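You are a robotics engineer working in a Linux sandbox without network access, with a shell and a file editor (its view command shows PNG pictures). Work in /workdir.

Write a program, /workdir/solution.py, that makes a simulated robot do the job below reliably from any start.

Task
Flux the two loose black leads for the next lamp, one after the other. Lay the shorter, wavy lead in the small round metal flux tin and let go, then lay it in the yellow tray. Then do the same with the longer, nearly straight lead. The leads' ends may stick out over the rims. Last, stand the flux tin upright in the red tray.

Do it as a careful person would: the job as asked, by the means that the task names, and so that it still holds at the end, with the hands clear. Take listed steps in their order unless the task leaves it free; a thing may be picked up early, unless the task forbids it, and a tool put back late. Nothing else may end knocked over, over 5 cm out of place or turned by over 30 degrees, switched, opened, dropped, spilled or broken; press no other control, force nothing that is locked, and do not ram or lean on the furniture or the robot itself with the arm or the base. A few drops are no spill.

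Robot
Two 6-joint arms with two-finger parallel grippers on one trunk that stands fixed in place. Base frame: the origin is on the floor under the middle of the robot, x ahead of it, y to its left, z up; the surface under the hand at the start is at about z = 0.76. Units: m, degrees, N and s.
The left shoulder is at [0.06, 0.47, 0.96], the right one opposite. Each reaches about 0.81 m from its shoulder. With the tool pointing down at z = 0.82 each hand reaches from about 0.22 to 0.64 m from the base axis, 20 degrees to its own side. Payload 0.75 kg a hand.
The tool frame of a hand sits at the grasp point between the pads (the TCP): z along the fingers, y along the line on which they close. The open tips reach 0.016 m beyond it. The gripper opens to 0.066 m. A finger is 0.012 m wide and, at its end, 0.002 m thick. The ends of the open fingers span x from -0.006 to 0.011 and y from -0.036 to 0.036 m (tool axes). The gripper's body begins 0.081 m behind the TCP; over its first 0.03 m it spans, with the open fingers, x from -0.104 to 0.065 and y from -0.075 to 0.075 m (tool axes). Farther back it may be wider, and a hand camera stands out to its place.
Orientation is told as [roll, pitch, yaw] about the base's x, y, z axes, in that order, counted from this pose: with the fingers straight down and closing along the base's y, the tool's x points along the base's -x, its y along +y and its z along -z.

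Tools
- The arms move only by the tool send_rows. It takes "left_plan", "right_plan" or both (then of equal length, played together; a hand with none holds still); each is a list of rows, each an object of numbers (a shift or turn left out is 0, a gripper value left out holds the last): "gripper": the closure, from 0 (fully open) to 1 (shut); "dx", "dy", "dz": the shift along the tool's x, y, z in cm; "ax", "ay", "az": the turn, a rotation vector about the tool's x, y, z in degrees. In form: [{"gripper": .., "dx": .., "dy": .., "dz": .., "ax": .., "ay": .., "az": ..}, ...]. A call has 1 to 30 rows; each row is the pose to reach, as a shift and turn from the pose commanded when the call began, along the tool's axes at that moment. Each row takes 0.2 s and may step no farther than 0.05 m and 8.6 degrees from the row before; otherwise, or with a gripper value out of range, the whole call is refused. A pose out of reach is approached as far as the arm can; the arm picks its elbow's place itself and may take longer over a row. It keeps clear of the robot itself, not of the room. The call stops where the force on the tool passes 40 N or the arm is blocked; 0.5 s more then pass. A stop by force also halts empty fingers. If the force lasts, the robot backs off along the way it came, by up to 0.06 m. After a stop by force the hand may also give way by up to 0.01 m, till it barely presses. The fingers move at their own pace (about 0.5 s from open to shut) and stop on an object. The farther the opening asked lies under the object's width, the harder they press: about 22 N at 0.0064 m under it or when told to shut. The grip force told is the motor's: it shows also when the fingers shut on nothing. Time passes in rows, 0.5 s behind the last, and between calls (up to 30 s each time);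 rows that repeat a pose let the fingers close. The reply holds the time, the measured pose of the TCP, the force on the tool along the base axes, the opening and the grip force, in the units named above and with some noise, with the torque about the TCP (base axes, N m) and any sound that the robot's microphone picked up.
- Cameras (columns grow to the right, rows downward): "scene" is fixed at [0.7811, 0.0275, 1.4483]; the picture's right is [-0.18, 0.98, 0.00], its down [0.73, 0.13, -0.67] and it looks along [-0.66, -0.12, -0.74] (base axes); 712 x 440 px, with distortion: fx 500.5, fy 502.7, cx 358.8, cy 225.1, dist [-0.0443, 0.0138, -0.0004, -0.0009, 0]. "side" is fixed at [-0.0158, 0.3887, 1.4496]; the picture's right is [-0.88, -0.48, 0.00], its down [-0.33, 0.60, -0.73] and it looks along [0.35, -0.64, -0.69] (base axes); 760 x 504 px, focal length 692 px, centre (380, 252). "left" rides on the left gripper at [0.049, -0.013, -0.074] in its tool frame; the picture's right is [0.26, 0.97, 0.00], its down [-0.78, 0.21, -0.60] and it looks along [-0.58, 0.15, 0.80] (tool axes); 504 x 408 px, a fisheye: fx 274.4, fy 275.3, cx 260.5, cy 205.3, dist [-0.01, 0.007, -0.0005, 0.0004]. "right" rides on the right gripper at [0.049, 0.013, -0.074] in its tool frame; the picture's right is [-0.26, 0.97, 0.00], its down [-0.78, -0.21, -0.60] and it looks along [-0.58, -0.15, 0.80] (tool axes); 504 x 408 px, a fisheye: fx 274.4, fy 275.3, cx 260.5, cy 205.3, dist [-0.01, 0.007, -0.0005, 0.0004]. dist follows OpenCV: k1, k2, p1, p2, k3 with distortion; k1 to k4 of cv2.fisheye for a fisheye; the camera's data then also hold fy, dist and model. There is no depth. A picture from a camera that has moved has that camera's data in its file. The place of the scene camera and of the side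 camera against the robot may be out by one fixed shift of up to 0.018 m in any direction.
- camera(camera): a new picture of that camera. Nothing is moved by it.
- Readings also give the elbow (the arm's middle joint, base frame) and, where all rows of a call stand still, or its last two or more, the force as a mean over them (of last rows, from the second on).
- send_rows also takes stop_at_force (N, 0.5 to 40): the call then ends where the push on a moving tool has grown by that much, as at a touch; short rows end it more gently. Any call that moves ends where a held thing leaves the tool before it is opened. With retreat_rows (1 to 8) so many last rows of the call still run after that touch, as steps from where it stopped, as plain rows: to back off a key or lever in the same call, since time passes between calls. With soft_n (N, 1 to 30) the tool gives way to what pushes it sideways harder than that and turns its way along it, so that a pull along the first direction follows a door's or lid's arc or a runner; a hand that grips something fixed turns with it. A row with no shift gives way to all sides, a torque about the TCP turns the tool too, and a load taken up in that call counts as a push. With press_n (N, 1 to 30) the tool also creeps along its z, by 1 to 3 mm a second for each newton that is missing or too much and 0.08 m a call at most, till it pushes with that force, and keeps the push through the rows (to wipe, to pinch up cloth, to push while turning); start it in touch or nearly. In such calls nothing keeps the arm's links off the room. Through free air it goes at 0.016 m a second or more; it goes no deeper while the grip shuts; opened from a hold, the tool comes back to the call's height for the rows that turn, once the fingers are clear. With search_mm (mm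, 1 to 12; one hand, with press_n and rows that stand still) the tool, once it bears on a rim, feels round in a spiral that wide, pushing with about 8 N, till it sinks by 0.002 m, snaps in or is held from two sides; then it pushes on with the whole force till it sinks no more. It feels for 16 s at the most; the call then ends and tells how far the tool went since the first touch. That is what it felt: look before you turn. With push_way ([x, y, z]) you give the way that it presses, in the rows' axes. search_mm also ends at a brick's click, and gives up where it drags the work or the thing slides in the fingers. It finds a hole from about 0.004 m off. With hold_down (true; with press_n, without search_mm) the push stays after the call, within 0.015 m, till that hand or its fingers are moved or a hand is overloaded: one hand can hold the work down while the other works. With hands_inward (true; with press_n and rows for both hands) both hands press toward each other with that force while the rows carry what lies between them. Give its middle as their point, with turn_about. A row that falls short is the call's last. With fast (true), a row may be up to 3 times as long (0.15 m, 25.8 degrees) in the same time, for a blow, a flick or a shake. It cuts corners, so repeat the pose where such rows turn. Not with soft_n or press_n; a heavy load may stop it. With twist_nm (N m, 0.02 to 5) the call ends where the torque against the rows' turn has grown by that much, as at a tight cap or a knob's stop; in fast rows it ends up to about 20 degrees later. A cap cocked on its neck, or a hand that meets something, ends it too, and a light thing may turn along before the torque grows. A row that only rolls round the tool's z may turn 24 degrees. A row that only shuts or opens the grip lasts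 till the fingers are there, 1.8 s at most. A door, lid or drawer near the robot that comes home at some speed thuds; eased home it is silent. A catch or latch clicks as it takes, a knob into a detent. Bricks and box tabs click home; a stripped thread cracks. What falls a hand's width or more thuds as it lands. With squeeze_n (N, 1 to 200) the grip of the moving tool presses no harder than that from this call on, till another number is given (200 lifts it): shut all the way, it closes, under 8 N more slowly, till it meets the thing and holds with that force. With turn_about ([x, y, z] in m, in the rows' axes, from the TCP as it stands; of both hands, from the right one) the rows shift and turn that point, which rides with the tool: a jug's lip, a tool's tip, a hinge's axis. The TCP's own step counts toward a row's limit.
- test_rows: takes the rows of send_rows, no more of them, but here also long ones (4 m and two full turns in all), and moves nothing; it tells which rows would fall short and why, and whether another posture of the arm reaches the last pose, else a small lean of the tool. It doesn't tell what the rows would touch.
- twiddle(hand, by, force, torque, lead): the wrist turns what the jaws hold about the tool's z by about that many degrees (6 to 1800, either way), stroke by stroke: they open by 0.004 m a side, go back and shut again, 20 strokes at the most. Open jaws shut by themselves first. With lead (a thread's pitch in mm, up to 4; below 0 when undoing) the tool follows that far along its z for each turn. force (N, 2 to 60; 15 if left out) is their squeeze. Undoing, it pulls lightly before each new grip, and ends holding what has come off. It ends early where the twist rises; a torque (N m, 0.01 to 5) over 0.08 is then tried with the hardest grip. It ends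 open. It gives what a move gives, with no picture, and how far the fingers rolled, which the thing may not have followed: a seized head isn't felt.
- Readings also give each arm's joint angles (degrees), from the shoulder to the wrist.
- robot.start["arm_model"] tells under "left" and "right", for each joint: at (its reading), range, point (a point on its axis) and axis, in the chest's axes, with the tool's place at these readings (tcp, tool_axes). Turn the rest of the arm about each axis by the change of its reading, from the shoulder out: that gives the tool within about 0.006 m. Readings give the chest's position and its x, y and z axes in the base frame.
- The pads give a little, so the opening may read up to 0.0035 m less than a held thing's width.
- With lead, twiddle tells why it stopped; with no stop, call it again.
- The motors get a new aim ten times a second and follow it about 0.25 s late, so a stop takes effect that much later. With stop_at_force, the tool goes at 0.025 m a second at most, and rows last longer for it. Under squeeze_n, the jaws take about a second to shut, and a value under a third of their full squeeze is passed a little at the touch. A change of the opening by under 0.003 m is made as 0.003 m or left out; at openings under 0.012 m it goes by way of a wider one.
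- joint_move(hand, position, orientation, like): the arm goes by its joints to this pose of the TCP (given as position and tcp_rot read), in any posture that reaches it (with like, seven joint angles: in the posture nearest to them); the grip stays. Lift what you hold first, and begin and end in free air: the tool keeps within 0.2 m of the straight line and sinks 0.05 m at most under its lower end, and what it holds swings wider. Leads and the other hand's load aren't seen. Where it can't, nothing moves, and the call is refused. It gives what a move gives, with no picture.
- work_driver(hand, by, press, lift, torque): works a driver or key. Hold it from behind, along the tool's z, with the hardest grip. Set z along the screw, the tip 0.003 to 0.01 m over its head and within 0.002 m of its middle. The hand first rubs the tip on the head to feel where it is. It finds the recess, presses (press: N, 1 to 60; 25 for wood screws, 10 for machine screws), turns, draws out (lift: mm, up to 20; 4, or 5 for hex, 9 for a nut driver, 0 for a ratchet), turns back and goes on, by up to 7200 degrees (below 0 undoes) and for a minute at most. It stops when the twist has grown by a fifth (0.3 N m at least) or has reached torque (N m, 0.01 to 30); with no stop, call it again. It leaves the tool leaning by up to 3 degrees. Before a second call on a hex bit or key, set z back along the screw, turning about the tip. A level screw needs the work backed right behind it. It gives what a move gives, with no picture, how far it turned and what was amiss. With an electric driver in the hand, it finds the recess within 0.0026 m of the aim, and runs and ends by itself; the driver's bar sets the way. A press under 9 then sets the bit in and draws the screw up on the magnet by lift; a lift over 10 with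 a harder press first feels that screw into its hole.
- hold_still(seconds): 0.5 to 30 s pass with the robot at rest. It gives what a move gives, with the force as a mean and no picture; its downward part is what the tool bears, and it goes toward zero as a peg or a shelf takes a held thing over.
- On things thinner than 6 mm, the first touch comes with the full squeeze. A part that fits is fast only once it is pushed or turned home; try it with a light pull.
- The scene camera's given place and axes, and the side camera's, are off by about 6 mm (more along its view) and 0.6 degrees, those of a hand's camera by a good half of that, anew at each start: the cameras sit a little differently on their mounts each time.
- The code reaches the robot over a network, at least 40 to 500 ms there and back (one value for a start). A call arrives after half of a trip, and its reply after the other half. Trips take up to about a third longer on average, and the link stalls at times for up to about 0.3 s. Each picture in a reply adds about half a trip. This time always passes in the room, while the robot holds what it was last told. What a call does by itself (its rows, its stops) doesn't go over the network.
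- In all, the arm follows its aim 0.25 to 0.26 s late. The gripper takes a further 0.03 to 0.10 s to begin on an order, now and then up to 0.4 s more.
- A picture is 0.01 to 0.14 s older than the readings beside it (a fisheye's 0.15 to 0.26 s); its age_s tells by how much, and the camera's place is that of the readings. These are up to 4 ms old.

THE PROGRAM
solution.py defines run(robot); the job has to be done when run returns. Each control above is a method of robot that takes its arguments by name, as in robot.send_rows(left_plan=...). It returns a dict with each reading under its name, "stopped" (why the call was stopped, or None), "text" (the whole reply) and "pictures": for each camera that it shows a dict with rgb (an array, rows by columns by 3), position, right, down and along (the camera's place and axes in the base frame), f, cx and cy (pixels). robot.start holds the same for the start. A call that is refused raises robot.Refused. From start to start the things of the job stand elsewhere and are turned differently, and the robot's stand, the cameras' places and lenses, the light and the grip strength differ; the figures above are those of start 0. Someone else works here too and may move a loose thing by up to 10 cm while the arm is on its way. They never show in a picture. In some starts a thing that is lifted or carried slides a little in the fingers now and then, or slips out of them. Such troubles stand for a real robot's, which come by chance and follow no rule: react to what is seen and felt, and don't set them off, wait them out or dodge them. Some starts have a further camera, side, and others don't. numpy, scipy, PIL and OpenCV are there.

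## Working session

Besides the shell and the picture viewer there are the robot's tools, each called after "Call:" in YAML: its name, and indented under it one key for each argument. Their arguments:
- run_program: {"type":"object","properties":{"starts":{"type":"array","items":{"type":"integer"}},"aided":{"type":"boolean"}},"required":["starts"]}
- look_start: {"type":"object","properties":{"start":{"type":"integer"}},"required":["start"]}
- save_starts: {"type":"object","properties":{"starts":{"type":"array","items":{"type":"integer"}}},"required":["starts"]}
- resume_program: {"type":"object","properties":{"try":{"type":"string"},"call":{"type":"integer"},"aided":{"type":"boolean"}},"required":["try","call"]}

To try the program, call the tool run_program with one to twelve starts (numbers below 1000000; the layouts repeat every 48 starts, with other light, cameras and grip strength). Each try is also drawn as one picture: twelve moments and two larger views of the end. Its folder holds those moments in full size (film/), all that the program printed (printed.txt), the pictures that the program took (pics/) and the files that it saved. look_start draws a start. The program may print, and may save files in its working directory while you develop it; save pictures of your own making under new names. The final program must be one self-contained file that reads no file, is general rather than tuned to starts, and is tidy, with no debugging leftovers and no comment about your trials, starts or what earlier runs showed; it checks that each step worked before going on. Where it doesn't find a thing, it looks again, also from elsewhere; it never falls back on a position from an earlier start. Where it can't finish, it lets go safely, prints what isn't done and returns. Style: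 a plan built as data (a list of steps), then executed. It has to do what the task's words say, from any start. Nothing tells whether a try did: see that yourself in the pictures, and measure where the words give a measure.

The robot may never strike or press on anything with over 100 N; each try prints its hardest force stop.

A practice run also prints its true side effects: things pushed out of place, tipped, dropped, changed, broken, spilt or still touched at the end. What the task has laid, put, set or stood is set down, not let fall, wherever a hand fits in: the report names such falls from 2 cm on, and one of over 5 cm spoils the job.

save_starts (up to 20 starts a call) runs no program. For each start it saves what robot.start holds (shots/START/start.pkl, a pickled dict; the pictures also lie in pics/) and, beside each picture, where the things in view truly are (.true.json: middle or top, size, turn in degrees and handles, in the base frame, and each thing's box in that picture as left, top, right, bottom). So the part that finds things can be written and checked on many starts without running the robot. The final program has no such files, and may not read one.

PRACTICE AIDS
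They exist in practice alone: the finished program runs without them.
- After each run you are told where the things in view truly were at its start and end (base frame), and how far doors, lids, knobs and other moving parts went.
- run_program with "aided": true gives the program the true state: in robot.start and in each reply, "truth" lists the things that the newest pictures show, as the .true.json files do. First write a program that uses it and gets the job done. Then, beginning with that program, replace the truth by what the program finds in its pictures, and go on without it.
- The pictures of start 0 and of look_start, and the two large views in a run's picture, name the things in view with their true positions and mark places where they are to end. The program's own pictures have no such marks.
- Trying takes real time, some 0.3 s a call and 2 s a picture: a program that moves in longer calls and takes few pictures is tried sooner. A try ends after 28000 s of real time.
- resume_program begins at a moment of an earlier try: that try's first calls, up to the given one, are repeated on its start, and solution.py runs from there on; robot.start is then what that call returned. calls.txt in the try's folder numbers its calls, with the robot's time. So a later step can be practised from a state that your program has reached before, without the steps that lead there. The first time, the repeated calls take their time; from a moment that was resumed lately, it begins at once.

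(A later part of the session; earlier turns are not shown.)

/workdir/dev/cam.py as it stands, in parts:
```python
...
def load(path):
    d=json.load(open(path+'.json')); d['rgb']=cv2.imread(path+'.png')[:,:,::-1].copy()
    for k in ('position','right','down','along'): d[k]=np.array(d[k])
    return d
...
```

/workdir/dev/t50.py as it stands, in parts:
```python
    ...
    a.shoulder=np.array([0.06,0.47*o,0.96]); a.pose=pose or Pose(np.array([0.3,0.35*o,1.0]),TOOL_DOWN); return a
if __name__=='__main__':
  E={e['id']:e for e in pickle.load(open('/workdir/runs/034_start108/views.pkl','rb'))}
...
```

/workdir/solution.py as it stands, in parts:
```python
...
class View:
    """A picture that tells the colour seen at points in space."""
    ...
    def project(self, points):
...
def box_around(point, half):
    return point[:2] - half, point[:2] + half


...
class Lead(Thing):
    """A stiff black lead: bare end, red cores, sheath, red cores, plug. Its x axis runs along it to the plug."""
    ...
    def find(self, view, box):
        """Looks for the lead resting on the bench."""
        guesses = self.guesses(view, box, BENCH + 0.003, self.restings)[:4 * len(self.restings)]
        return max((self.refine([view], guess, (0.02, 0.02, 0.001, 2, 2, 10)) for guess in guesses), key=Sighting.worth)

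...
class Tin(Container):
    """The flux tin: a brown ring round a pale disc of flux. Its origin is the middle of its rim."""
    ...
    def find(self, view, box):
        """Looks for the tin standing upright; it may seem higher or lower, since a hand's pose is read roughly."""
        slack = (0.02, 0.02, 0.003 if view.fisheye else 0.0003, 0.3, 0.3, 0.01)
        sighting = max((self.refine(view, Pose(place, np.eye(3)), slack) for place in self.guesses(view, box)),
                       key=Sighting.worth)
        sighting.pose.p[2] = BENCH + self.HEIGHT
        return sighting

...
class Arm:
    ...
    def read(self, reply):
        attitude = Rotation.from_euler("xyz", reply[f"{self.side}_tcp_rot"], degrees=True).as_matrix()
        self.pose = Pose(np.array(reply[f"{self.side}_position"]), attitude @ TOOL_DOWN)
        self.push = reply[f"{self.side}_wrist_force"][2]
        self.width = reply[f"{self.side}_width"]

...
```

View /workdir/runs/046_start46/film.png

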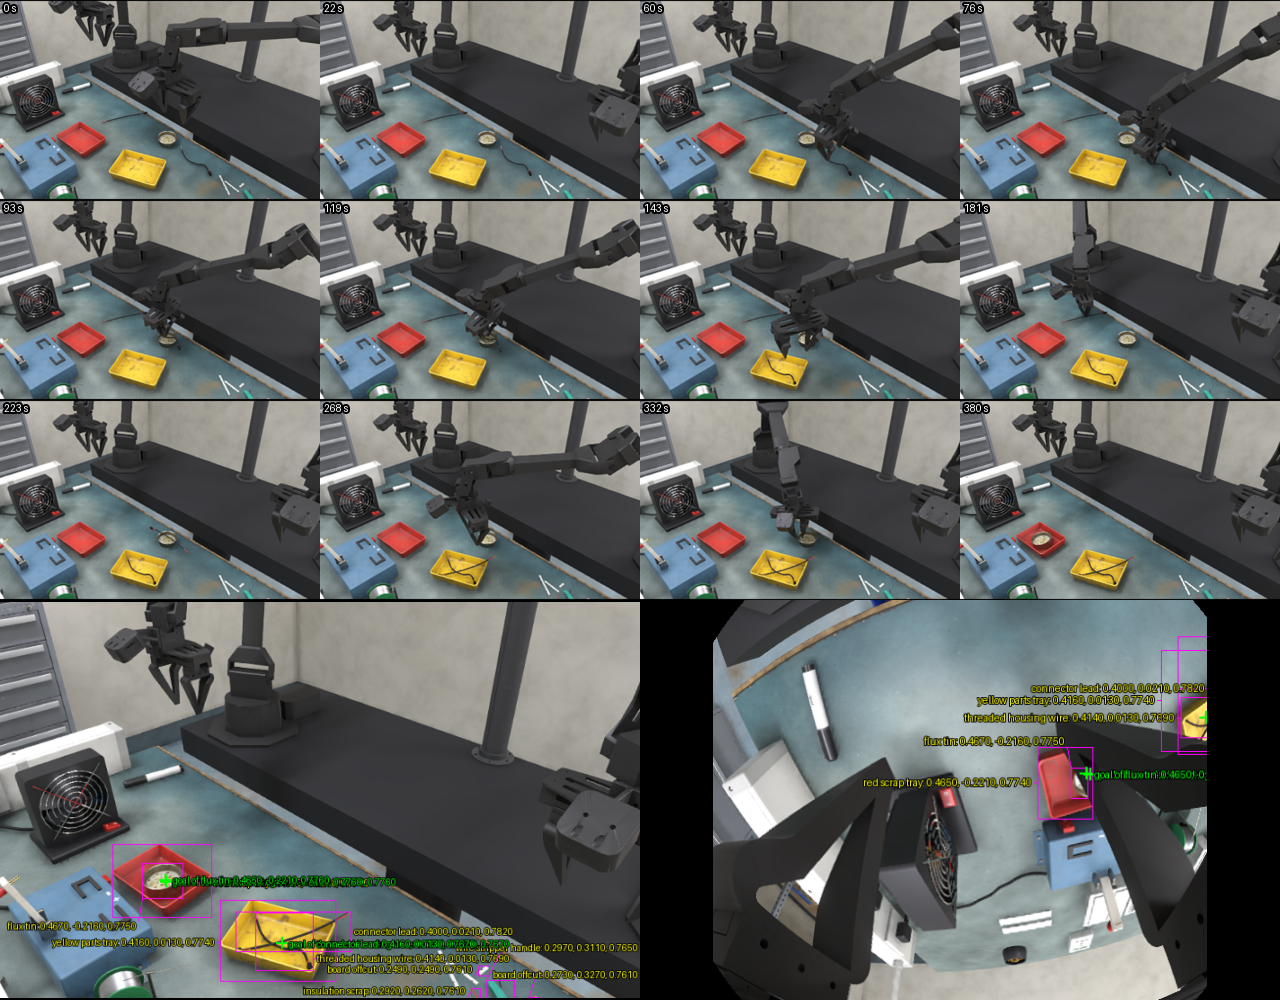

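```bash
cd /workdir/runs; ls 046_start46 046_start46/film; ls 046_start46/pics | tr '\n' ' '; echo; cat 046_start46/printed.txt; sed -n 150,225p 046_start46/calls.txt | cut -c1-170
```

```text
046_start46:
calls.txt
film
film.png
pics
printed.txt
solution.py

046_start46/film:
00_0s.png
01_22s.png
02_60s.png
03_76s.png
04_93s.png
05_119s.png
06_143s.png
07_181s.png
08_223s.png
09_268s.png
10_332s.png
11_380s.png
000_left.json 000_left.png 000_right.json 000_right.png 000_scene.json 000_scene.png 000_side.json 000_side.png 004_left.json 004_left.png 007_left.json 007_left.png 011_right.json 011_right.png 014_right.json 014_right.png 016_right.json 016_right.png 021_left.json 021_left.png 023_left.json 023_left.png 026_left.json 026_left.png 052_left.json 052_left.png 065_left.json 065_left.png 067_left.json 067_left.png 070_left.json 070_left.png 072_left.json 072_left.png 075_left.json 075_left.png 089_left.json 089_left.png 100_left.json 100_left.png 103_left.json 103_left.png 107_right.json 107_right.png 109_right.json 109_right.png 112_right.json 112_right.png 135_right.json 135_right.png 148_right.json 148_right.png 150_right.json 150_right.png 152_right.json 152_right.png 154_right.json 154_right.png 158_left.json 158_left.png 160_left.json 160_left.png 163_left.json 163_left.png 175_left.json 175_left.png 185_left.json 185_left.png 188_left.json 188_left.png 190_left.json 190_left.png 194_right.json 194_right.png 196_right.json 196_right.png 211_right.json 211_right.png 213_right.json 213_right.png 215_right.json 215_right.png 218_right.json 218_right.png 220_right.json 220_right.png 222_right.json 222_right.png 235_right.json 235_right.png 247_right.json 247_right.png 249_right.json 249_right.png 251_right.json 251_right.png 253_right.json 253_right.png 256_right.json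 256_right.png 
Taking the flux tin into the red tray: the right arm was stopped: stopped in row 6 (right hand): the held thing left the tool; the commanded pose is now the measured one.
While letting go: the flux tin isn't in the fingers.
All done.
150 259.1 s send_rows
151 260.1 s send_rows
152 261.0 s send_rows
153 262.6 s send_rows
154 264.4 s send_rows
155 265.9 s send_rows
156 266.0 s camera
157 267.6 s send_rows
158 267.6 s camera
159 271.5 s send_rows
160 271.5 s camera
161 277.4 s send_rows
162 282.5 s send_rows
163 282.6 s camera
164 285.5 s send_rows
165 285.6 s camera
166 287.3 s send_rows
167 288.5 s send_rows
168 289.6 s send_rows
169 290.6 s send_rows
170 291.6 s send_rows
171 292.5 s send_rows
172 293.5 s send_rows
173 294.4 s send_rows
174 296.0 s send_rows
175 297.9 s send_rows
176 300.3 s send_rows
177 301.9 s send_rows
178 303.8 s send_rows
179 303.9 s camera
180 306.6 s send_rows
181 306.7 s camera
182 310.4 s send_rows
183 310.5 s camera
184 314.9 s send_rows
185 314.9 s camera
186 320.2 s send_rows
187 320.3 s camera
188 323.5 s send_rows
189 323.5 s camera
190 325.3 s send_rows
191 326.4 s send_rows
192 327.6 s send_rows
193 328.6 s send_rows
194 329.5 s send_rows
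195 330.5 s send_rows
196 331.4 s send_rows
197 332.4 s send_rows
198 333.9 s send_rows
199 335.7 s send_rows
200 340.7 s send_rows
201 340.7 s camera
202 343.1 s send_rows
203 344.5 s send_rows
204 345.5 s send_rows
205 346.4 s send_rows
206 347.4 s send_rows
207 348.3 s send_rows
208 349.3 s send_rows
209 351.3 s send_rows
210 353.1 s send_rows
211 354.6 s send_rows
212 354.7 s camera
213 361.0 s send_rows
214 361.1 s camera
215 362.7 s send_rows
216 362.8 s camera
217 368.9 s send_rows
218 369.0 s camera
219 370.6 s send_rows
220 370.7 s camera
221 379.1 s send_rows
222 380.4 s send_rows
```

View /workdir/runs/046_start42/film.png

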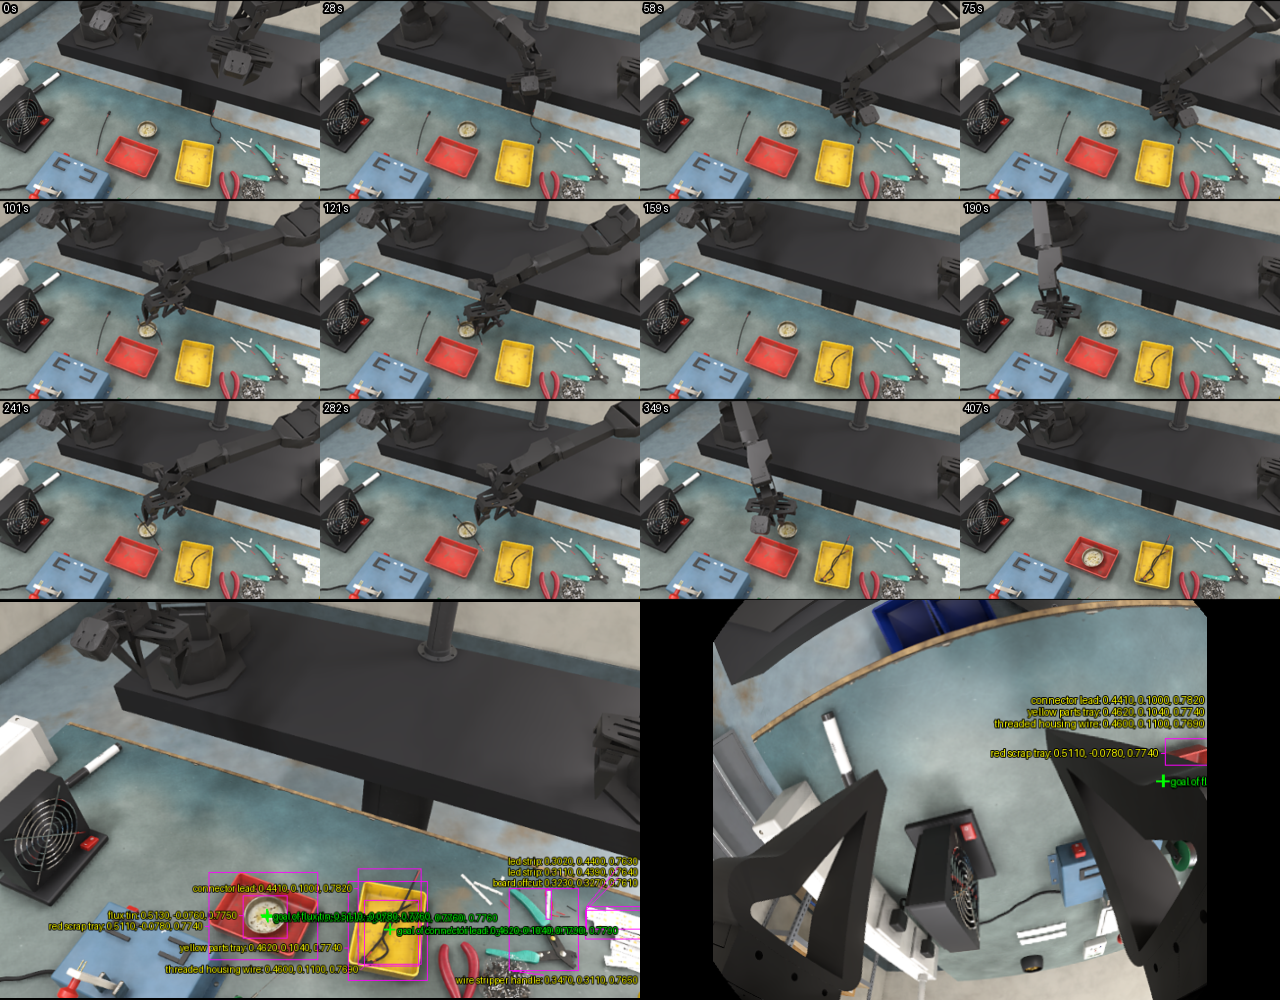

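```bash
cd /workdir && sed -n 1090,1443p solution.py
```

```text
    thing: object
    target: object

    def __str__(self):
        return f"the {self.thing.name} into the {self.target.name}"


class Job:
    ATTEMPTS = 8
    EMPTY, FIRM, THICKEST = 0.0002, 0.0012, 0.009
    LEEWAY, WIDE_LEEWAY = 0.12, 0.3
    CARRY_HEIGHT, FREE_HEIGHT = BENCH + 0.036, BENCH + 0.065
    SEARCH_POINTS = [(0.3, -0.02), (0.3, -0.18), (0.3, -0.32), (0.45, -0.28), (0.46, -0.12), (0.46, 0.05), (0.44, 0.2),
                     (0.3, 0.16)]

    def __init__(self, robot, leads, containers):
        self.robot, self.leads, self.containers = robot, leads, containers
        self.troubles = (Failed, robot.Refused)
        self.arms = [Arm(robot, side) for side in ("left", "right")]
        self.arm, self.load, self.hold = None, None, None
        self.in_doubt = list(containers)
        pictures = robot.start["pictures"]
        self.fixed_cameras = [name for name in ("scene", "side") if name in pictures]
        views = [View(pictures[name]) for name in self.fixed_cameras]
        views += [arm.view_of(pictures[arm.side]) for arm in self.arms]
        for thing in containers + leads:
            thing.pose = next(iter(self.sight(thing, views)), None)

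    def obstacles(self, thing=None):
        return [container for container in self.containers if container is not thing and container.pose is not None]

    def other_leads(self, thing):
        return [lead for lead in self.leads if lead is not thing and lead.pose is not None]

    def engage(self, arm):
        if arm is not self.arm:
            for other in self.arms:
                if other is not arm:
                    other.park()
            self.arm = arm

    def clear_hands(self):
        for arm in self.arms:
            arm.park()
        self.arm = None

    def cleared(self, way):
        """Poses shifted off the base plate and raised, till the hand and its load pass over everything."""
        outline, height = fingers(Arm.OPEN), self.FREE_HEIGHT
        if self.load is not None:
            body = self.hold.apply(self.load.body)
            drooping = body + np.outer(length(body - FINGERTIP), [0, 0, self.load.droop(self.hold)])
            outline, height = np.vstack([fingers(0.0), drooping]), self.CARRY_HEIGHT
        leads, shifts = self.other_leads(self.load), []
        for pose in way:
            x, _, z = pose.apply(outline).min(0)
            shift = np.array([max(PLATE_EDGE + 0.016 - x, 0), 0, 0])
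            over = rise_needed(pose.apply(np.vstack([outline, HAND_BODY])) + shift, leads, 0.015) + 0.008
            shifts.append(shift + max(height - z, over, 0) * UP)
        return [pose.shifted(np.max(shifts[max(i - 1, 0):i + 2], 0)) for i, pose in enumerate(way)]

    def across(self, *goals):
        return self.cleared([self.arm.pose] + self.arm.route(goals, stride=0.9))

    @staticmethod
    def inland(pose):
        """A pose drawn in from the bench's front edge, so that a load which slips stays on the bench."""
        return pose.shifted([np.clip(0.33 - pose.p[0], 0, 0.04), 0, 0])

    def travel(self, goal, opening=Arm.OPEN):
        """Takes the empty hand up, across and down."""
        self.arm.move(*self.across(goal), goal, opening=opening)

    # ---- finding

    def overview(self):
        return [View(self.robot.camera(camera=name)["pictures"][name]) for name in self.fixed_cameras]

    @staticmethod
    def sight(thing, views, leeway=0.17):
        """Rough poses of a thing, the likeliest first. Places on which cameras agree count most."""
        sightings = [thing.find(view, WORK_AREA) for view in views]
        sightings = sorted((s for s in sightings if s.quality > thing.GOOD - leeway and s.seen > 0.25
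                            and FarCorners.walls(s.pose.p)[0] > 0), key=Sighting.worth, reverse=True)
        places = []
        while sightings:
            same = [s for s in sightings if length(s.pose.p - sightings[0].pose.p) < 0.06]
            sightings = [s for s in sightings if length(s.pose.p - same[0].pose.p) >= 0.06]
            weights = [s.worth() ** 4 for s in same]
            places.append((sum(weights), Pose(np.average([s.pose.p for s in same], 0, weights), same[0].pose.R)))
        return [pose for _, pose in sorted(places, key=lambda place: -place[0])]

    def likely_places(self, thing):
        """Where the fixed cameras see a thing, then where a search with the hands does."""
        self.clear_hands()
        yield from self.sight(thing, self.overview())
        for x, y in self.SEARCH_POINTS:
            self.travel(self.viewpoint(self.arms, np.array([x, y, BENCH]), np.arange(0, 360, 15), 0.14))
            yield from self.sight(thing, [self.arm.look()])

    def viewpoint(self, arms, point, yaws, height):
        """Engages the arm that sees a point best, and gives the pose from which it does."""
        choice = min((best_viewpoint(arm, point, yaws, height) for arm in arms),
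                     key=lambda choice: choice.cost + 5 * (choice.arm is not self.arm))
        self.engage(choice.arm)
        return choice.tool

    def close_look(self, thing):
        """The hand's view of a thing, put right in height where the tin's size tells, and the error in that height."""
        view = self.arm.look()
        rise = sum(container.seeming_rise(view, thing.pose.p) for container in self.obstacles())
        view.eye -= rise * UP
        return view, rise

    def glance(self, view):
        """Takes the poses of the containers that a hand's view shows well, and from close by."""
        for container in self.obstacles(self.load):
            sighting = container.find(view, box_around(container.pose.p, 0.12))
            stayed = length(sighting.pose.p - container.pose.p) < 0.03
            close = length((sighting.pose.p - view.eye)[:2]) < 0.2
            if close and sighting.quality > container.GOOD + (0 if stayed else 0.15) and sighting.seen > 0.45:
                container.pose = sighting.pose

    def look_past_load(self):
        view = self.arm.look()
        if self.load.STANDS:
            view.hide(self.load.pose.apply(self.load.body))
        self.glance(view)
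        return view

    def inspect(self, thing, arms, leeway):
        """Measures a thing from close by, if need be from two sides; tells whether it was near its supposed place."""
        other_side = None
        for _ in range(4):
            supposed = thing.pose
            tool = self.viewpoint(arms, supposed.p, thing.view_yaws() if other_side is None else other_side, 0.07)
            views = []
            for sidestep in (SIDESTEP, -SIDESTEP) if thing.STEREO else (0,):
                self.travel(tool.shifted(sidestep * tool.R[:, 1]))
                views.insert(0, self.close_look(thing)[0])
            self.glance(views[0])
            sighting = thing.examine(views, self.obstacles(thing))
            if sighting.quality > thing.GOOD - leeway and sighting.seen > 0.3:
                thing.pose = sighting.pose
                if sighting.seen > 0.6 and length(thing.pose.p - supposed.p) < 0.04:
                    return True
            elif sighting.quality > thing.GOOD - self.WIDE_LEEWAY and other_side is None:
                other_side = heading(tool.R[:, 1]) + np.array([70, 90, 110])
            else:
                break
        return False

    def locate(self, thing):
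        """Has a hand measure a thing, wherever it is; a search that finds nothing is made once more."""
        if thing.pose is not None and self.inspect(thing, self.arms, self.LEEWAY):
            return
        for leeway in (0.0, self.LEEWAY):
            for thing.pose in self.likely_places(thing):
                if self.inspect(thing, self.arms, leeway):
                    return
        thing.pose = None
        raise Lost(f"the {thing.name} is nowhere to be seen")

    def free_spot(self, thing, near, arms):
        """The roomiest place in the middle of the bench, close to a point and in easy reach of the arms."""
        x, y = combinations(np.arange(0.29, 0.46, 0.01), np.arange(-0.25, 0.16, 0.01))
        points = np.c_[x, y, np.full_like(x, BENCH)]
        room = np.min([np.full_like(x, 0.05)] + [obstacle.walls(points)[0] for obstacle in self.obstacles(thing)], 0)
        spare = np.min([np.minimum(arm.spare_reach(Pose(points, TOOL_DOWN)), 0) for arm in arms], 0)
        return FreeSpot(Pose(points[(room + 0.5 * spare - 0.15 * length(points - near)).argmax()], np.eye(3)))

    # ---- handling

    @staticmethod
    def moved_along(tool, before, after):
        """A pose of the tool, moved on the level as a thing has been."""
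        rotation = turn(2, wrap(heading(after.R[:, 0]) - heading(before.R[:, 0]), 180))
        return Pose(before.p + (after.p - before.p) * [1, 1, 0] + rotation @ (tool.p - before.p), rotation @ tool.R)

    def choose_grip(self, thing, target):
        """A grip, as measured by the hand that is to make it."""
        grip = best_grip(self.arms, thing, target, self.obstacles(thing), self.other_leads(thing))
        if grip.arm not in (None, self.arm):
            if not self.inspect(thing, [grip.arm], self.LEEWAY):
                raise Failed(f"the {thing.name} isn't where it was")
            grip = best_grip([grip.arm], thing, target, self.obstacles(thing), self.other_leads(thing))
        return grip

    def take(self, thing, grip):
        arm, before = self.arm, thing.pose
        above = grip.tool.raised(0.04)
        roomy = rise_needed(above.apply(fingers(Arm.OPEN)), self.obstacles(), 0.015) < -FAR
        self.travel(above, Arm.OPEN if roomy else grip.opening)
        view, rise = self.close_look(thing)
        sighting = thing.follow(view)
        if sighting.quality < thing.GOOD - self.WIDE_LEEWAY or length(sighting.pose.p - before.p) > 0.02:
            raise Failed(f"the {thing.name} isn't where it was")
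        thing.pose = sighting.pose
        tool = self.moved_along(grip.tool, before, thing.pose).raised(rise)
        arm.grip(grip.opening)
        arm.move(tool.raised(0.02))
        arm.move(tool.raised(0.01))
        if arm.sink(arm.pose.p[2] - tool.p[2] + 0.012 * grip.grounded) and grip.grounded:
            arm.grip(AJAR)
            arm.ease()
            arm.sink(0.006)
        arm.grip(0.0)
        self.load, self.hold = thing, grip.tool.inverse() @ before
        if not self.FIRM < arm.width < self.THICKEST:
            thing.note_miss(self.hold.inverse().apply(FINGERTIP), too_shallow=arm.width <= self.EMPTY)
        self.check_load(self.FIRM)
        thing.note_lift()
        self.carry(arm.pose)

    def check_load(self, least_width=EMPTY):
        thing = self.load
        thing.pose = self.arm.pose @ self.hold
        if not least_width < self.arm.width < self.THICKEST:
            self.load = None
            raise Failed(f"the {thing.name} isn't in the fingers")

    def carry(self, *goals):
        """Carries the load low over everything, till it hangs over the last of the goals."""
        self.arm.move(*self.across(*goals))
        self.check_load()

    def choose_release(self, target):
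        release = best_release(self.arm, self.load, self.hold, target, self.obstacles(self.load))
        if release.cost >= IMPOSSIBLE:
            raise Failed(f"the {self.arm.side} hand can't reach where the {self.load.name} has to go")
        return release

    def lookout(self, tool, target):
        """A pose of the tool, moved along its x till the hand's camera sees the target beside the fingers."""
        behind = self.cleared([tool])[0].inverse().apply(target.pose.p)[0]
        level = tool.R[:, 0] * [1, 1, 0]
        return tool.shifted((behind - 0.03) * level / (level @ level))

    def deliver(self, target):
        """Takes the load to its target, which is measured once more on arrival, and lays it in."""
        for tolerance in (0.015, 0.02, 0.025, 0.03):
            release, before = self.choose_release(target), target.pose
            self.carry(self.inland(self.arm.pose), self.inland(self.lookout(release.tool, target)))
            sighting = target.follow(self.look_past_load())
            if sighting.quality < target.GOOD or sighting.seen < 0.3:
                target.pose = next(iter(self.sight(target, self.overview(), 0.0)), target.pose)
                continue
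            target.pose = sighting.pose
            if length(target.pose.p - before.p) < tolerance:
                release.tool = self.moved_along(release.tool, before, target.pose)
                return self.lay_down(release)
        raise Failed(f"the {target.name} isn't where it was")

    def lay_down(self, release):
        arm = self.arm
        self.carry(release.tool)
        arm.move(release.tool.raised(0.009))
        arm.sink(arm.pose.p[2] - release.tool.p[2] + (0.012 if release.grounded else -0.001))
        self.check_load()
        self.load.lifted = False
        self.load = None
        self.withdraw(release.opening)

    def withdraw(self, opening):
        self.arm.grip(opening)
        back = self.arm.pose.shifted(-0.02 * self.arm.pose.R[:, 2])
        self.arm.move(back, back.raised(max(0.0, self.FREE_HEIGHT + 0.03 - back.p[2])))

    def transfer(self, thing, target):
        """Takes a thing to its target, or, where no hand reaches both, to a place between them."""
        grip = self.choose_grip(thing, target)
        if grip.arm is not None:
            self.take(thing, grip)
            return self.deliver(target)
        spot = self.free_spot(thing, (thing.pose.p + target.pose.p) / 2, self.arms)
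        grip = self.choose_grip(thing, spot)
        if grip.arm is None:
            raise Failed(f"no hand reaches the {thing.name}")
        self.take(thing, grip)
        self.lay_down(self.choose_release(spot))

    def set_down(self):
        if self.load is not None:
            self.check_load()
            self.look_past_load()
            self.lay_down(self.choose_release(self.free_spot(self.load, self.arm.pose.p, [self.arm])))

    def draw_back(self):
        """Frees the hand; what it still holds is first lowered where it is."""
        held, self.load = self.load, None
        if held is not None:
            self.arm.sink(self.arm.pose.apply(FINGERTIP)[2] - BENCH)
        if self.arm is not None and self.arm.pose.p[2] < self.FREE_HEIGHT + 0.02:
            self.withdraw(max(self.arm.width, NARROW))

    def attempt(self, *actions):
        """Does each of the actions as far as it goes."""
        for action in actions:
            try:
                action()
            except self.troubles as trouble:
                print(f"While letting go: {trouble}.")

    def perform(self, step):
        """Goes on till the thing is seen to lie in its target, and tells whether that came about.

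        What has merely fallen into its target is taken up again and set down.
        """
        thing, target = step.thing, step.target
        for attempt in range(self.ATTEMPTS + 1):
            try:
                while self.in_doubt:
                    self.locate(self.in_doubt.pop(0))
                self.locate(thing)
                if thing.lies_in(target) and (not thing.lifted or attempt > self.ATTEMPTS // 2):
                    return True
                if attempt < self.ATTEMPTS:
                    self.transfer(thing, target)
            except self.troubles as trouble:
                print(f"Taking {step}: {trouble}.")
                self.in_doubt = list(self.containers)
                self.attempt(self.set_down, self.draw_back)
                if isinstance(trouble, Lost):
                    break
        return False


def run(robot):
    wavy = Lead("wavy lead", [
        [-70.3, 1.0, 2.9], [-59.1, -3.4, 0.8], [-46.6, -8.2, -0.9], [-29.9, -12.7, -1.2], [-15.7, -13.4, -1.0],
        [-1.8, -10.7, 0.2], [11.9, -4.8, 1.4], [19.7, 1.9, 0.8], [22.9, 9.6, -0.8], [28.4, 15.1, -1.4],
        [40.5, 14.5, -1.3], [51.1, 9.9, 1.2], [57.4, 6.8, 3.1], [67.6, 1.0, 5.0]],
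        balance_mm=(5, -1, 0), resting_rolls=(0, 180))
    straight = Lead("straight lead", [
        [-89.5, -4.1, -0.6], [-66.9, -1.1, -0.8], [-37.2, 2.3, -1.0], [-11.4, 3.7, -1.1], [14.2, 3.7, -1.2],
        [40.6, 2.1, -1.1], [63.2, -0.6, -0.3], [73.3, -1.9, 0.3], [89.5, -4.1, 1.1]],
        balance_mm=(9, 3, -1), resting_rolls=(0, 55, 90, 125, 180))
    tin, yellow_tray, red_tray = Tin("flux tin"), Tray("yellow tray", hue=48), Tray("red tray", hue=2)
    plan = [
        Step(wavy, tin),
        Step(wavy, yellow_tray),
        Step(straight, tin),
        Step(straight, yellow_tray),
        Step(tin, red_tray),
    ]
    job = Job(robot, [wavy, straight], [tin, yellow_tray, red_tray])
    undone = list(plan)
    while undone and job.perform(undone[0]):
        undone.pop(0)
    if not undone:
        lasting = list({step.thing: step for step in plan}.values())[:-1]
        undone = [step for step in lasting if not job.perform(step)]
    job.attempt(*(arm.park for arm in job.arms))
    print("Not done: " + "; ".join(map(str, undone)) + "." if undone else "All done.")
```

```bash
cd /workdir/runs; python3 - <<'E'
import glob,cv2,numpy as np
tiles=[]
for s in range(34,48):
    d=glob.glob(f'{"037" if s<41 else "046"}_start{s}')[0]
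    im=cv2.imread(sorted(glob.glob(d+'/film/*.png'))[-1])
    hsv=cv2.cvtColor(im,cv2.COLOR_BGR2HSV)
    m=((hsv[...,0]>18)&(hsv[...,0]<32)&(hsv[...,1]>150)&(hsv[...,2]>120)).astype(np.uint8)
    n,l,st,c=cv2.connectedComponentsWithStats(m)
    k=1+st[1:,4].argmax(); cx,cy=c[k]
    x0=int(np.clip(cx-230,0,im.shape[1]-320)); y0=int(np.clip(cy-110,0,im.shape[0]-190))
    t=cv2.resize(im[y0:y0+190,x0:x0+320],None,fx=1.2,fy=1.2,interpolation=cv2.INTER_CUBIC)
    cv2.putText(t,str(s),(4,20),0,0.7,(255,255,255),2)
    tiles.append(t)
tiles+= [np.zeros_like(tiles[0])]*2
cv2.imwrite('/tmp/ends14.png',np.vstack([np.hstack(tiles[i:i+4]) for i in range(0,16,4)]))
E
ls 046_start42/pics | grep png | tr '\n' ' '; echo; awk '$2>235 && $2<320' 046_start42/calls.txt | tr '\n' ';'; for d in 037_start* 046_start*; do echo "== $d: $(cat $d/printed.txt | tr '\n' '|' | cut -c1-330)"; cmp $d/solution.py ../solution.py; done
```

```text
000_left.png 000_right.png 000_scene.png 000_side.png 004_right.png 007_right.png 009_right.png 012_right.png 014_right.png 018_left.png 021_left.png 024_left.png 052_left.png 066_left.png 068_left.png 071_left.png 073_left.png 076_left.png 090_left.png 103_left.png 105_left.png 109_right.png 111_right.png 114_right.png 137_right.png 140_right.png 152_right.png 154_right.png 156_right.png 158_right.png 163_left.png 165_left.png 167_left.png 183_left.png 185_left.png 187_left.png 189_left.png 192_left.png 194_left.png 208_left.png 219_left.png 221_left.png 223_left.png 227_right.png 229_right.png 242_right.png 256_right.png 260_left.png 262_left.png 264_left.png 266_left.png 
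134 240.6 s send_rows;135 240.8 s camera;136 242.6 s send_rows;137 242.8 s camera;138 248.6 s send_rows;139 248.8 s camera;140 250.7 s send_rows;141 252.1 s send_rows;142 253.4 s send_rows;143 254.5 s send_rows;144 255.6 s send_rows;145 256.6 s send_rows;146 257.7 s send_rows;147 258.8 s send_rows;148 259.9 s send_rows;149 261.6 s send_rows;150 263.3 s send_rows;151 265.4 s send_rows;152 268.1 s send_rows;153 268.2 s camera;154 272.2 s send_rows;155 272.3 s camera;156 275.9 s send_rows;157 276.1 s camera;158 280.5 s send_rows;159 280.7 s camera;160 282.5 s send_rows;161 282.7 s camera;162 288.4 s send_rows;163 288.6 s camera;164 290.6 s send_rows;165 292.1 s send_rows;166 293.4 s send_rows;167 294.4 s send_rows;168 295.5 s send_rows;169 296.6 s send_rows;170 297.7 s send_rows;171 298.8 s send_rows;172 300.4 s send_rows;173 302.1 s send_rows;174 308.9 s send_rows;175 309.7 s send_rows;176 309.9 s camera;177 313.0 s send_rows;178 314.9 s send_rows;179 315.9 s send_rows;180 317.0 s send_rows;181 318.1 s send_rows;182 319.1 s send_rows;== 037_start34: Taking the straight lead into the flux tin: the right arm was stopped: stopped in row 8 (right hand): the held thing left the tool; the commanded pose is now the measured one.|While letting go: the straight lead isn't in the fingers.|All done.|
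== 037_start35: All done.|
== 037_start36: Taking the straight lead into the flux tin: the right arm was stopped: stopped in row 4 (right hand): the held thing left the tool; the commanded pose is now the measured one.|While letting go: the straight lead isn't in the fingers.|All done.|
== 037_start37: All done.|
== 037_start38: All done.|
== 037_start39: All done.|
== 037_start40: Taking the straight lead into the flux tin: the right arm was stopped: stopped in row 5 (right hand): the held thing left the tool; the commanded pose is now the measured one.|While letting go: the straight lead isn't in the fingers.|All done.|
== 046_start41: All done.|
== 046_start42: Taking the straight lead into the yellow tray: the straight lead isn't in the fingers.|All done.|
== 046_start43: All done.|
== 046_start44: All done.|
== 046_start45: All done.|
== 046_start46: Taking the flux tin into the red tray: the right arm was stopped: stopped in row 6 (right hand): the held thing left the tool; the commanded pose is now the measured one.|While letting go: the flux tin isn't in the fingers.|All done.|
== 046_start47: All done.|
```

View /tmp/ends14.png

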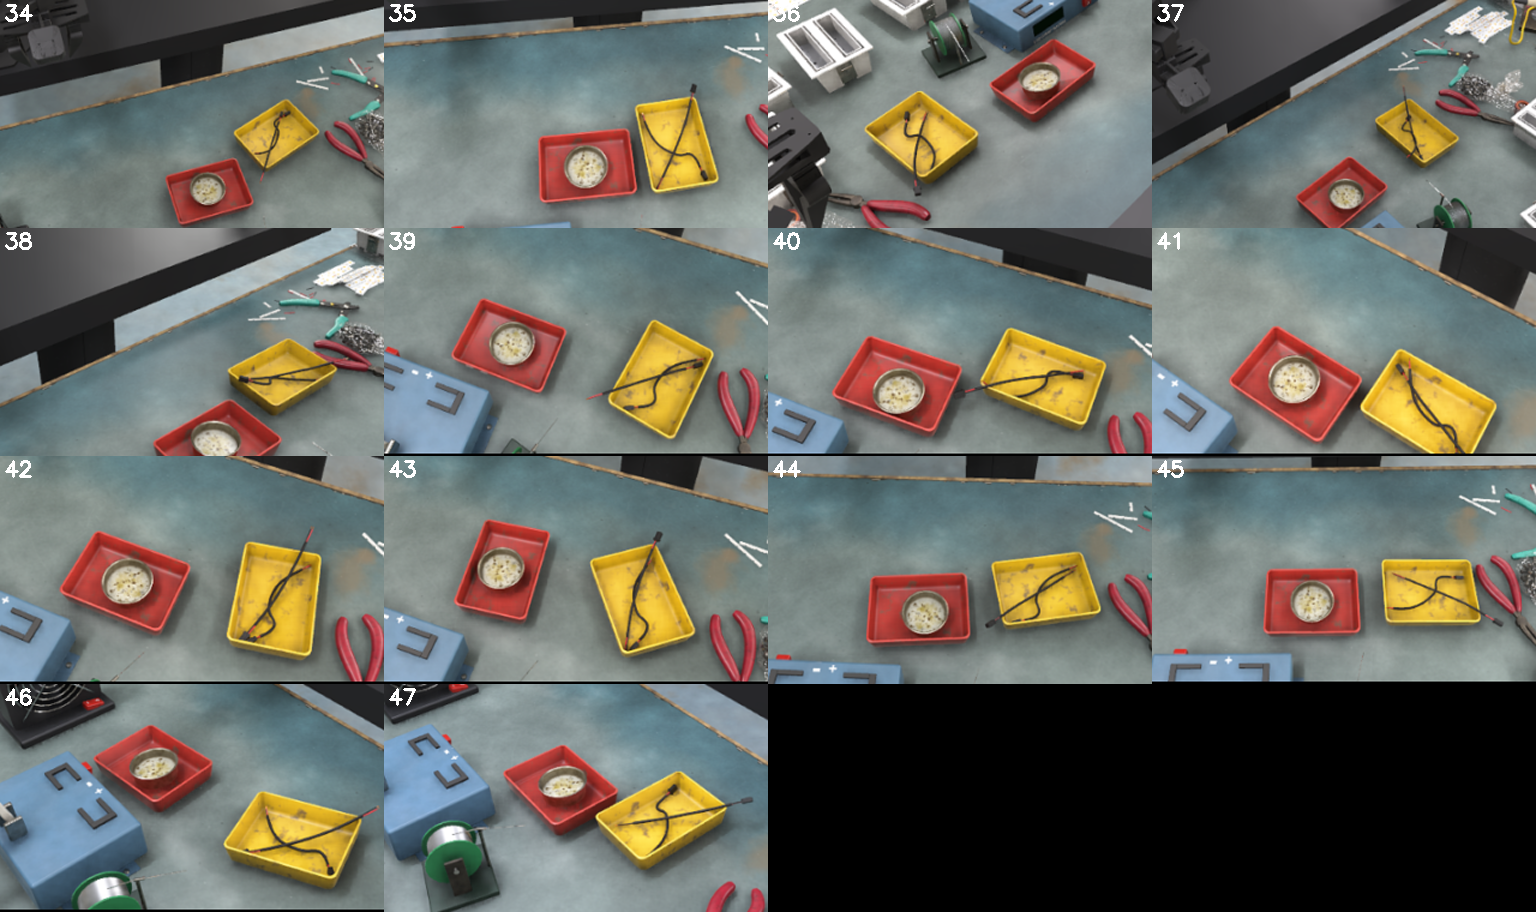

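```bash
cd /workdir; cat runs/046_start42/pics/066_left.json | head -c 900; echo; grep -n "def find\|def lies_in\|def examine\|^class " solution.py; grep -n "def lies_in" -A14 solution.py
```

```text
{"position": [0.4167, 0.0337, 0.9333], "right": [0.9404, -0.2229, 0.2569], "down": [-0.3394, -0.5645, 0.7525], "along": [-0.0227, -0.7947, -0.6065], "f": 274.4, "cx": 260.5, "cy": 205.3, "fy": 275.3, "dist": [-0.01, 0.007, -0.0005, 0.0004], "model": "fisheye", "age_s": 0.234}
73:class Pose:
97:class Failed(Exception):
101:class Lost(Failed):
120:class View:
181:class Plan:
300:class Sighting:
322:class Thing:
343:class Lead(Thing):
503:    def find(self, view, box):
508:    def examine(self, views, containers):
562:    def lies_in(self, target):
566:class Container(Thing):
570:    def examine(self, views, containers):
584:class Tin(Container):
684:    def find(self, view, box):
700:    def examine(self, views, containers):
714:    def lies_in(self, target):
718:class Tray(Container):
765:    def find(self, view, box):
777:class FarCorners:
787:class FreeSpot:
795:class Arm:
996:class Choice:
1089:class Step:
1097:class Job:
562:    def lies_in(self, target):
563-        return target.walls(self.pose.apply(np.array([np.zeros(3), self.balance])))[0].max() < -0.007
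564-
565-
566-class Container(Thing):
567-    """What the tin and the trays have in common."""
568-    STEREO = False
569-
570-    def examine(self, views, containers):
571-        return self.find(views[0], box_around(self.pose.p, 0.06))
572-
573-    def follow(self, view):
574-        return self.find(view, box_around(self.pose.p, 0.03))
575-
576-    def view_yaws(self):
--
714:    def lies_in(self, target):
715-        return self.pose.R[2, 2] > self.UPRIGHT and target.walls(self.pose.apply(self.body))[0].max() < 0.002
716-
717-
718-class Tray(Container):
719-    """A coloured tray. Its origin is the middle of its rim, and its x axis runs along its long side."""
720-    HALF, HEIGHT, DEPTH = np.array([0.07, 0.05]), 0.028, 0.025
721-    GOOD = 0.6
722-    ROOM = 0.025
723-
724-    def __init__(self, name, hue):
725-        super().__init__(name)
726-        self.hue = hue
727-
728-    def walls(self, points):
```

```bash
cd /workdir; cat > /tmp/intin.py <<'E'
import sys,glob,json,cv2,numpy as np
sys.path.insert(0,'/workdir')
import solution as S
from multiprocessing import Pool
def leads():
    import re
    src=open('/workdir/solution.py').read()
    body=src[src.index('    wavy = Lead('):src.index('    tin, yellow_tray, red_tray =')]
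    import textwrap
    ns=dict(vars(S)); exec(textwrap.dedent(body),ns); return ns['wavy'],ns['straight']
def one(d):
    files=[f for f in sorted(glob.glob(d+'/pics/*.png')) if ('left' in f or 'right' in f) and '000_' not in f]
    nums=[int(f.split('/')[-1][:3]) for f in files]
    # pictures taken second after a long run of moves (pinch or laying), with no long run between
    cand=[i+1 for i in range(1,len(files)-1) if nums[i]-nums[i-1]>=8 and nums[i+1]-nums[i]<=4]
    tin=S.Tin('t'); out={}
    for i in cand:
        pic=json.load(open(files[i][:-3]+'json')); bgr=cv2.imread(files[i]); pic['rgb']=bgr[...,::-1]
        v=S.View(pic); t=tin.find(v,S.WORK_AREA)
        if t.quality<tin.GOOD-0.15 or t.seen<0.4: continue
        ss=[(l.find(v,S.box_around(t.pose.p,0.03)),l) for l in leads()]
        s,l=max(ss,key=lambda x:x[0].quality)
        if s.quality>0.6 and np.linalg.norm((s.pose.p-t.pose.p)[:2])<0.03:
            u=v.project(t.pose.p); x0=int(np.clip(u[0]-130,0,504-260)); y0=int(np.clip(u[1]-90,0,408-200))
            c=bgr[y0:y0+200,x0:x0+260].copy()
            cv2.putText(c,f"{d[-2:]} {l.name[:4]} #{nums[i]}",(3,14),0,0.5,(0,255,255),1)
            out[l.name]=c
    return [out.get(n,np.zeros((200,260,3),np.uint8)) for n in ('wavy lead','straight lead')]
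if __name__=='__main__':
    ds=sys.argv[2:]
    with Pool(2) as p: r=p.map(one,ds)
    t=[x for y in r for x in y]
    while len(t)%6: t.append(np.zeros_like(t[0]))
    cv2.imwrite(sys.argv[1],np.vstack([np.hstack(t[i:i+6]) for i in range(0,len(t),6)]))
E
OMP_NUM_THREADS=1 timeout 560 python3 /tmp/intin.py /tmp/intin.png runs/037_start3[4-9] runs/037_start40 runs/046_start4[1-7] && echo ok
```

```text
ok
```

View /tmp/intin.png

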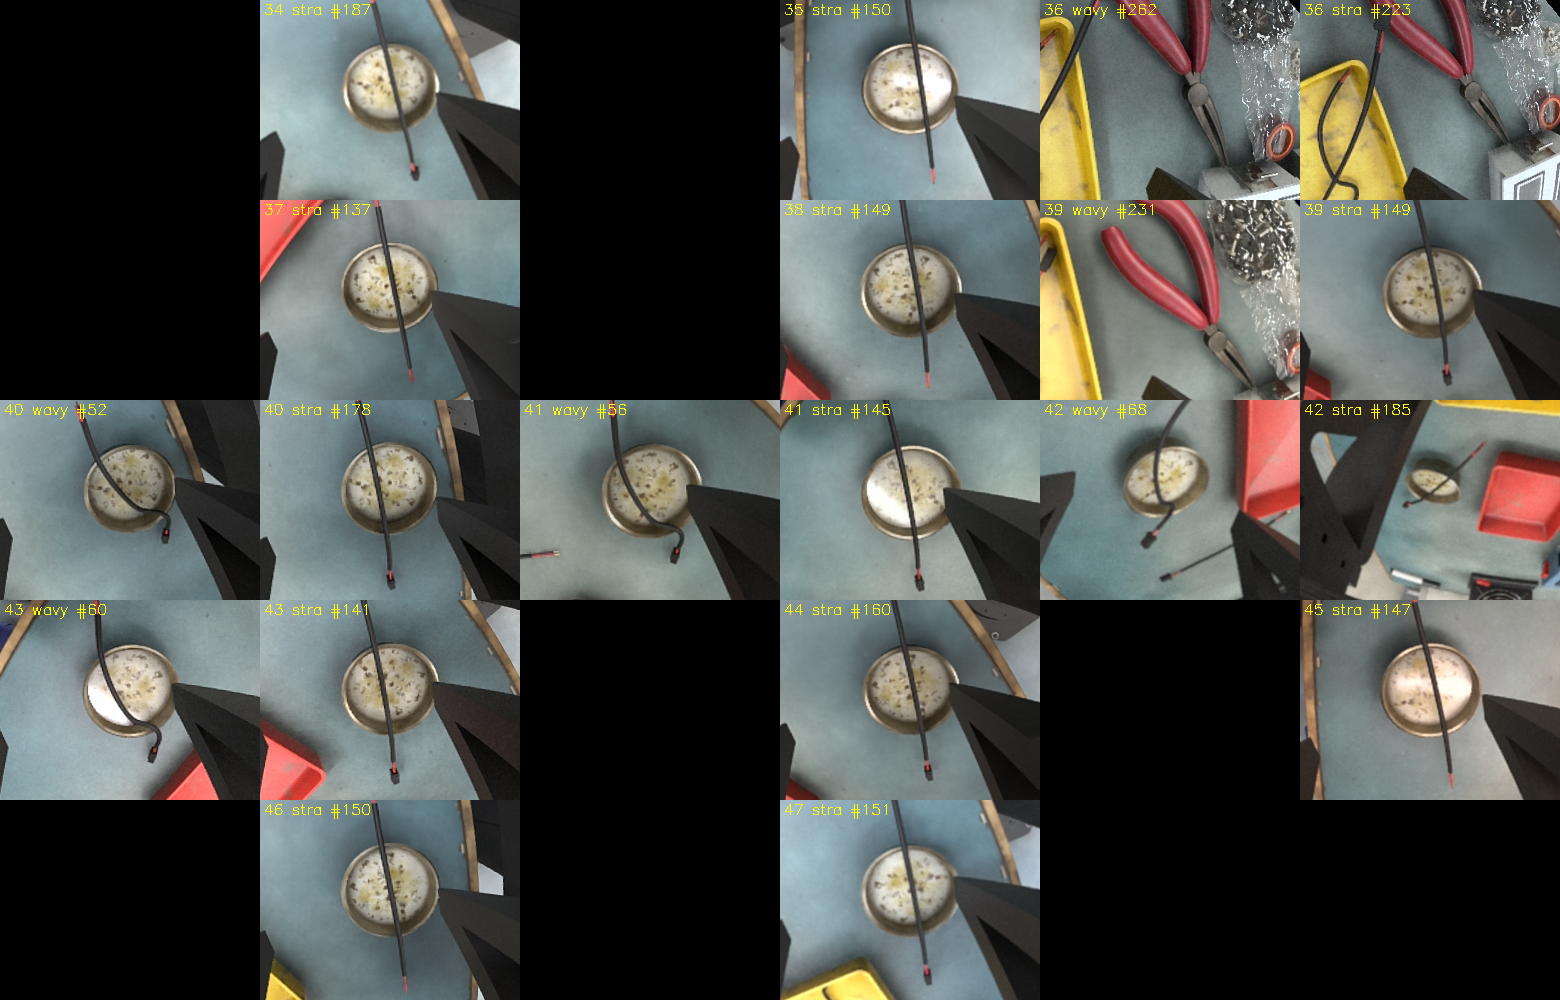

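```bash
cd /workdir; python3 - <<'E'
import glob,cv2,numpy as np
t=[]
def crop(f,lab):
    c=cv2.resize(cv2.imread(f)[20:330,90:440],(260,230),interpolation=cv2.INTER_AREA)
    cv2.putText(c,lab,(3,14),0,0.5,(0,255,255),1); return c
def after(d):
    files=[f for f in sorted(glob.glob(d+'/pics/*.png')) if ('left' in f or 'right' in f) and '000_' not in f]
    nums=[int(f.split('/')[-1][:3]) for f in files]
    return [(files[i+1],nums[i+1]) for i in range(1,len(files)-1) if nums[i]-nums[i-1]>=8 and nums[i+1]-nums[i]<=4]
for s in range(34,48):
    d=f'runs/{"037" if s<41 else "046"}_start{s}'
    f,n=after(d)[0]; t.append(crop(f,f'{s} #{n}'))
for f,n in after('runs/037_start36')[1:5]: t.append(crop(f,f'36 later #{n}'))
while len(t)%6: t.append(np.zeros_like(t[0]))
cv2.imwrite('/tmp/intin2.png',np.vstack([np.hstack(t[i:i+6]) for i in range(0,len(t),6)]))
E
```

```text
(no output)
```

View /tmp/intin2.png

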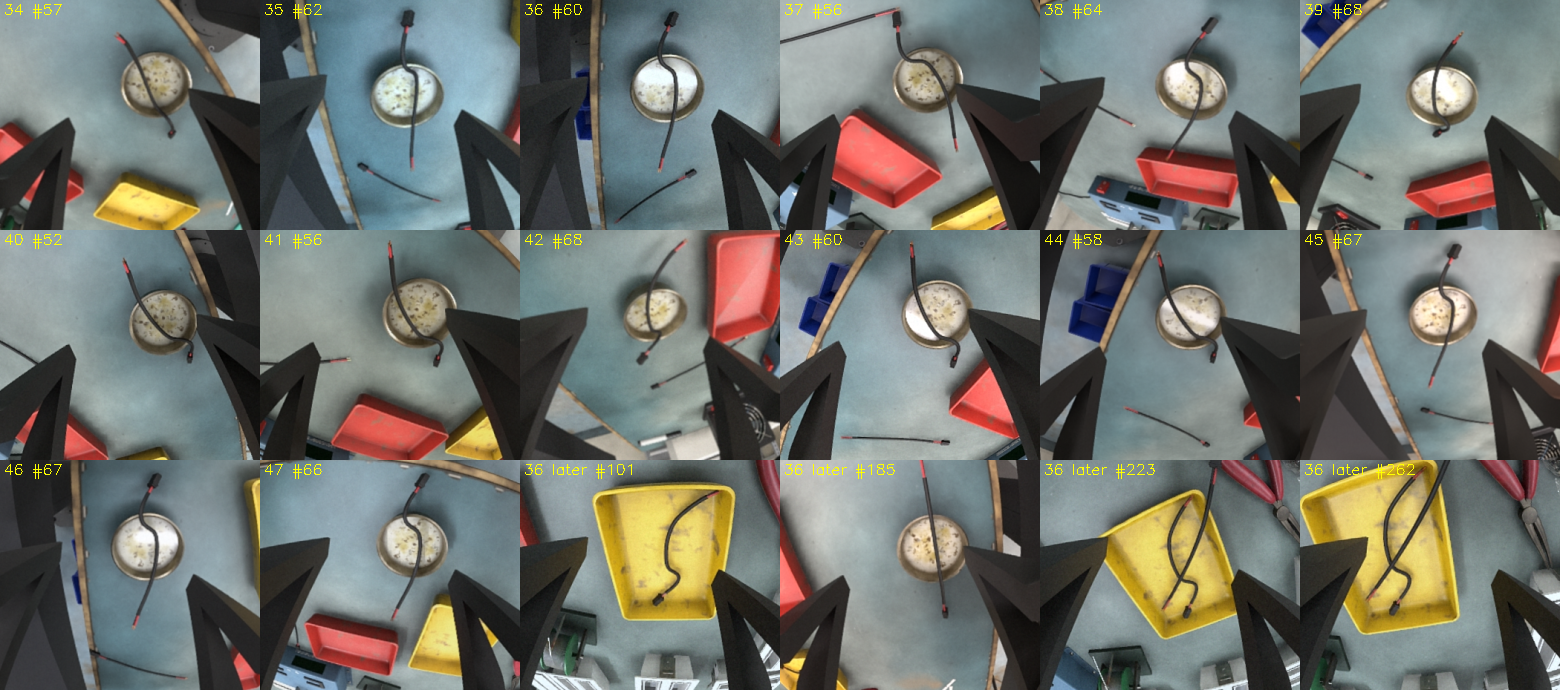

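```bash
cd /workdir; ls runs | sed 's/.*_start//' | sort -n | uniq | tr '\n' ' '; echo; ls runs | grep '^036' | tr '\n' ' '; echo; grep -n -i "truth\|debug\|trial\|open(\|pickle\|imwrite\|sleep" solution.py; grep -n "start" solution.py
```

```text
0 1 2 3 4 5 6 7 8 9 10 11 12 13 14 15 16 17 18 19 20 21 22 23 24 25 26 27 28 29 30 31 32 33 34 35 36 37 38 39 40 41 42 43 44 45 46 47 48 49 50 51 52 53 54 55 56 57 58 59 60 61 62 63 64 65 66 67 68 69 70 71 72 73 74 75 76 77 78 79 80 81 96 97 98 99 100 101 102 103 104 105 106 107 108 109 110 111 112 113 114 115 116 117 118 119 120 121 122 
036_start108 036_start116 036_start117 036_start118 036_start119 036_start120 036_start121 036_start122 
809:        self.read(robot.start)
880:        poses = [pose for start, aim in legs for pose in self.way(start, aim, 1.65) or [aim]]
894:    def way(self, start, goal, stride=1.0):
896:        change = self.joints(goal) - self.joints(start)
898:        twist += wrap(heading(goal.R[:, 1]) - heading(start.R[:, 1]) - twist)
899:        tilt = spin_of(turn(2, -twist) @ goal.R @ start.R.T)
900:        count = int(np.ceil(max(length(goal.p - start.p) / 0.02, np.hypot(twist, length(tilt)) / 5) / stride - 1e-6))
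901:        return [Pose(start.p + part * (goal.p - start.p), turn(2, part * twist) @ spin(part * tilt) @ start.R)
920:        return [pose for start, goal in zip((self.pose, *goals), goals) for pose in self.way(start, goal, stride)]
1111:        pictures = robot.start["pictures"]
```

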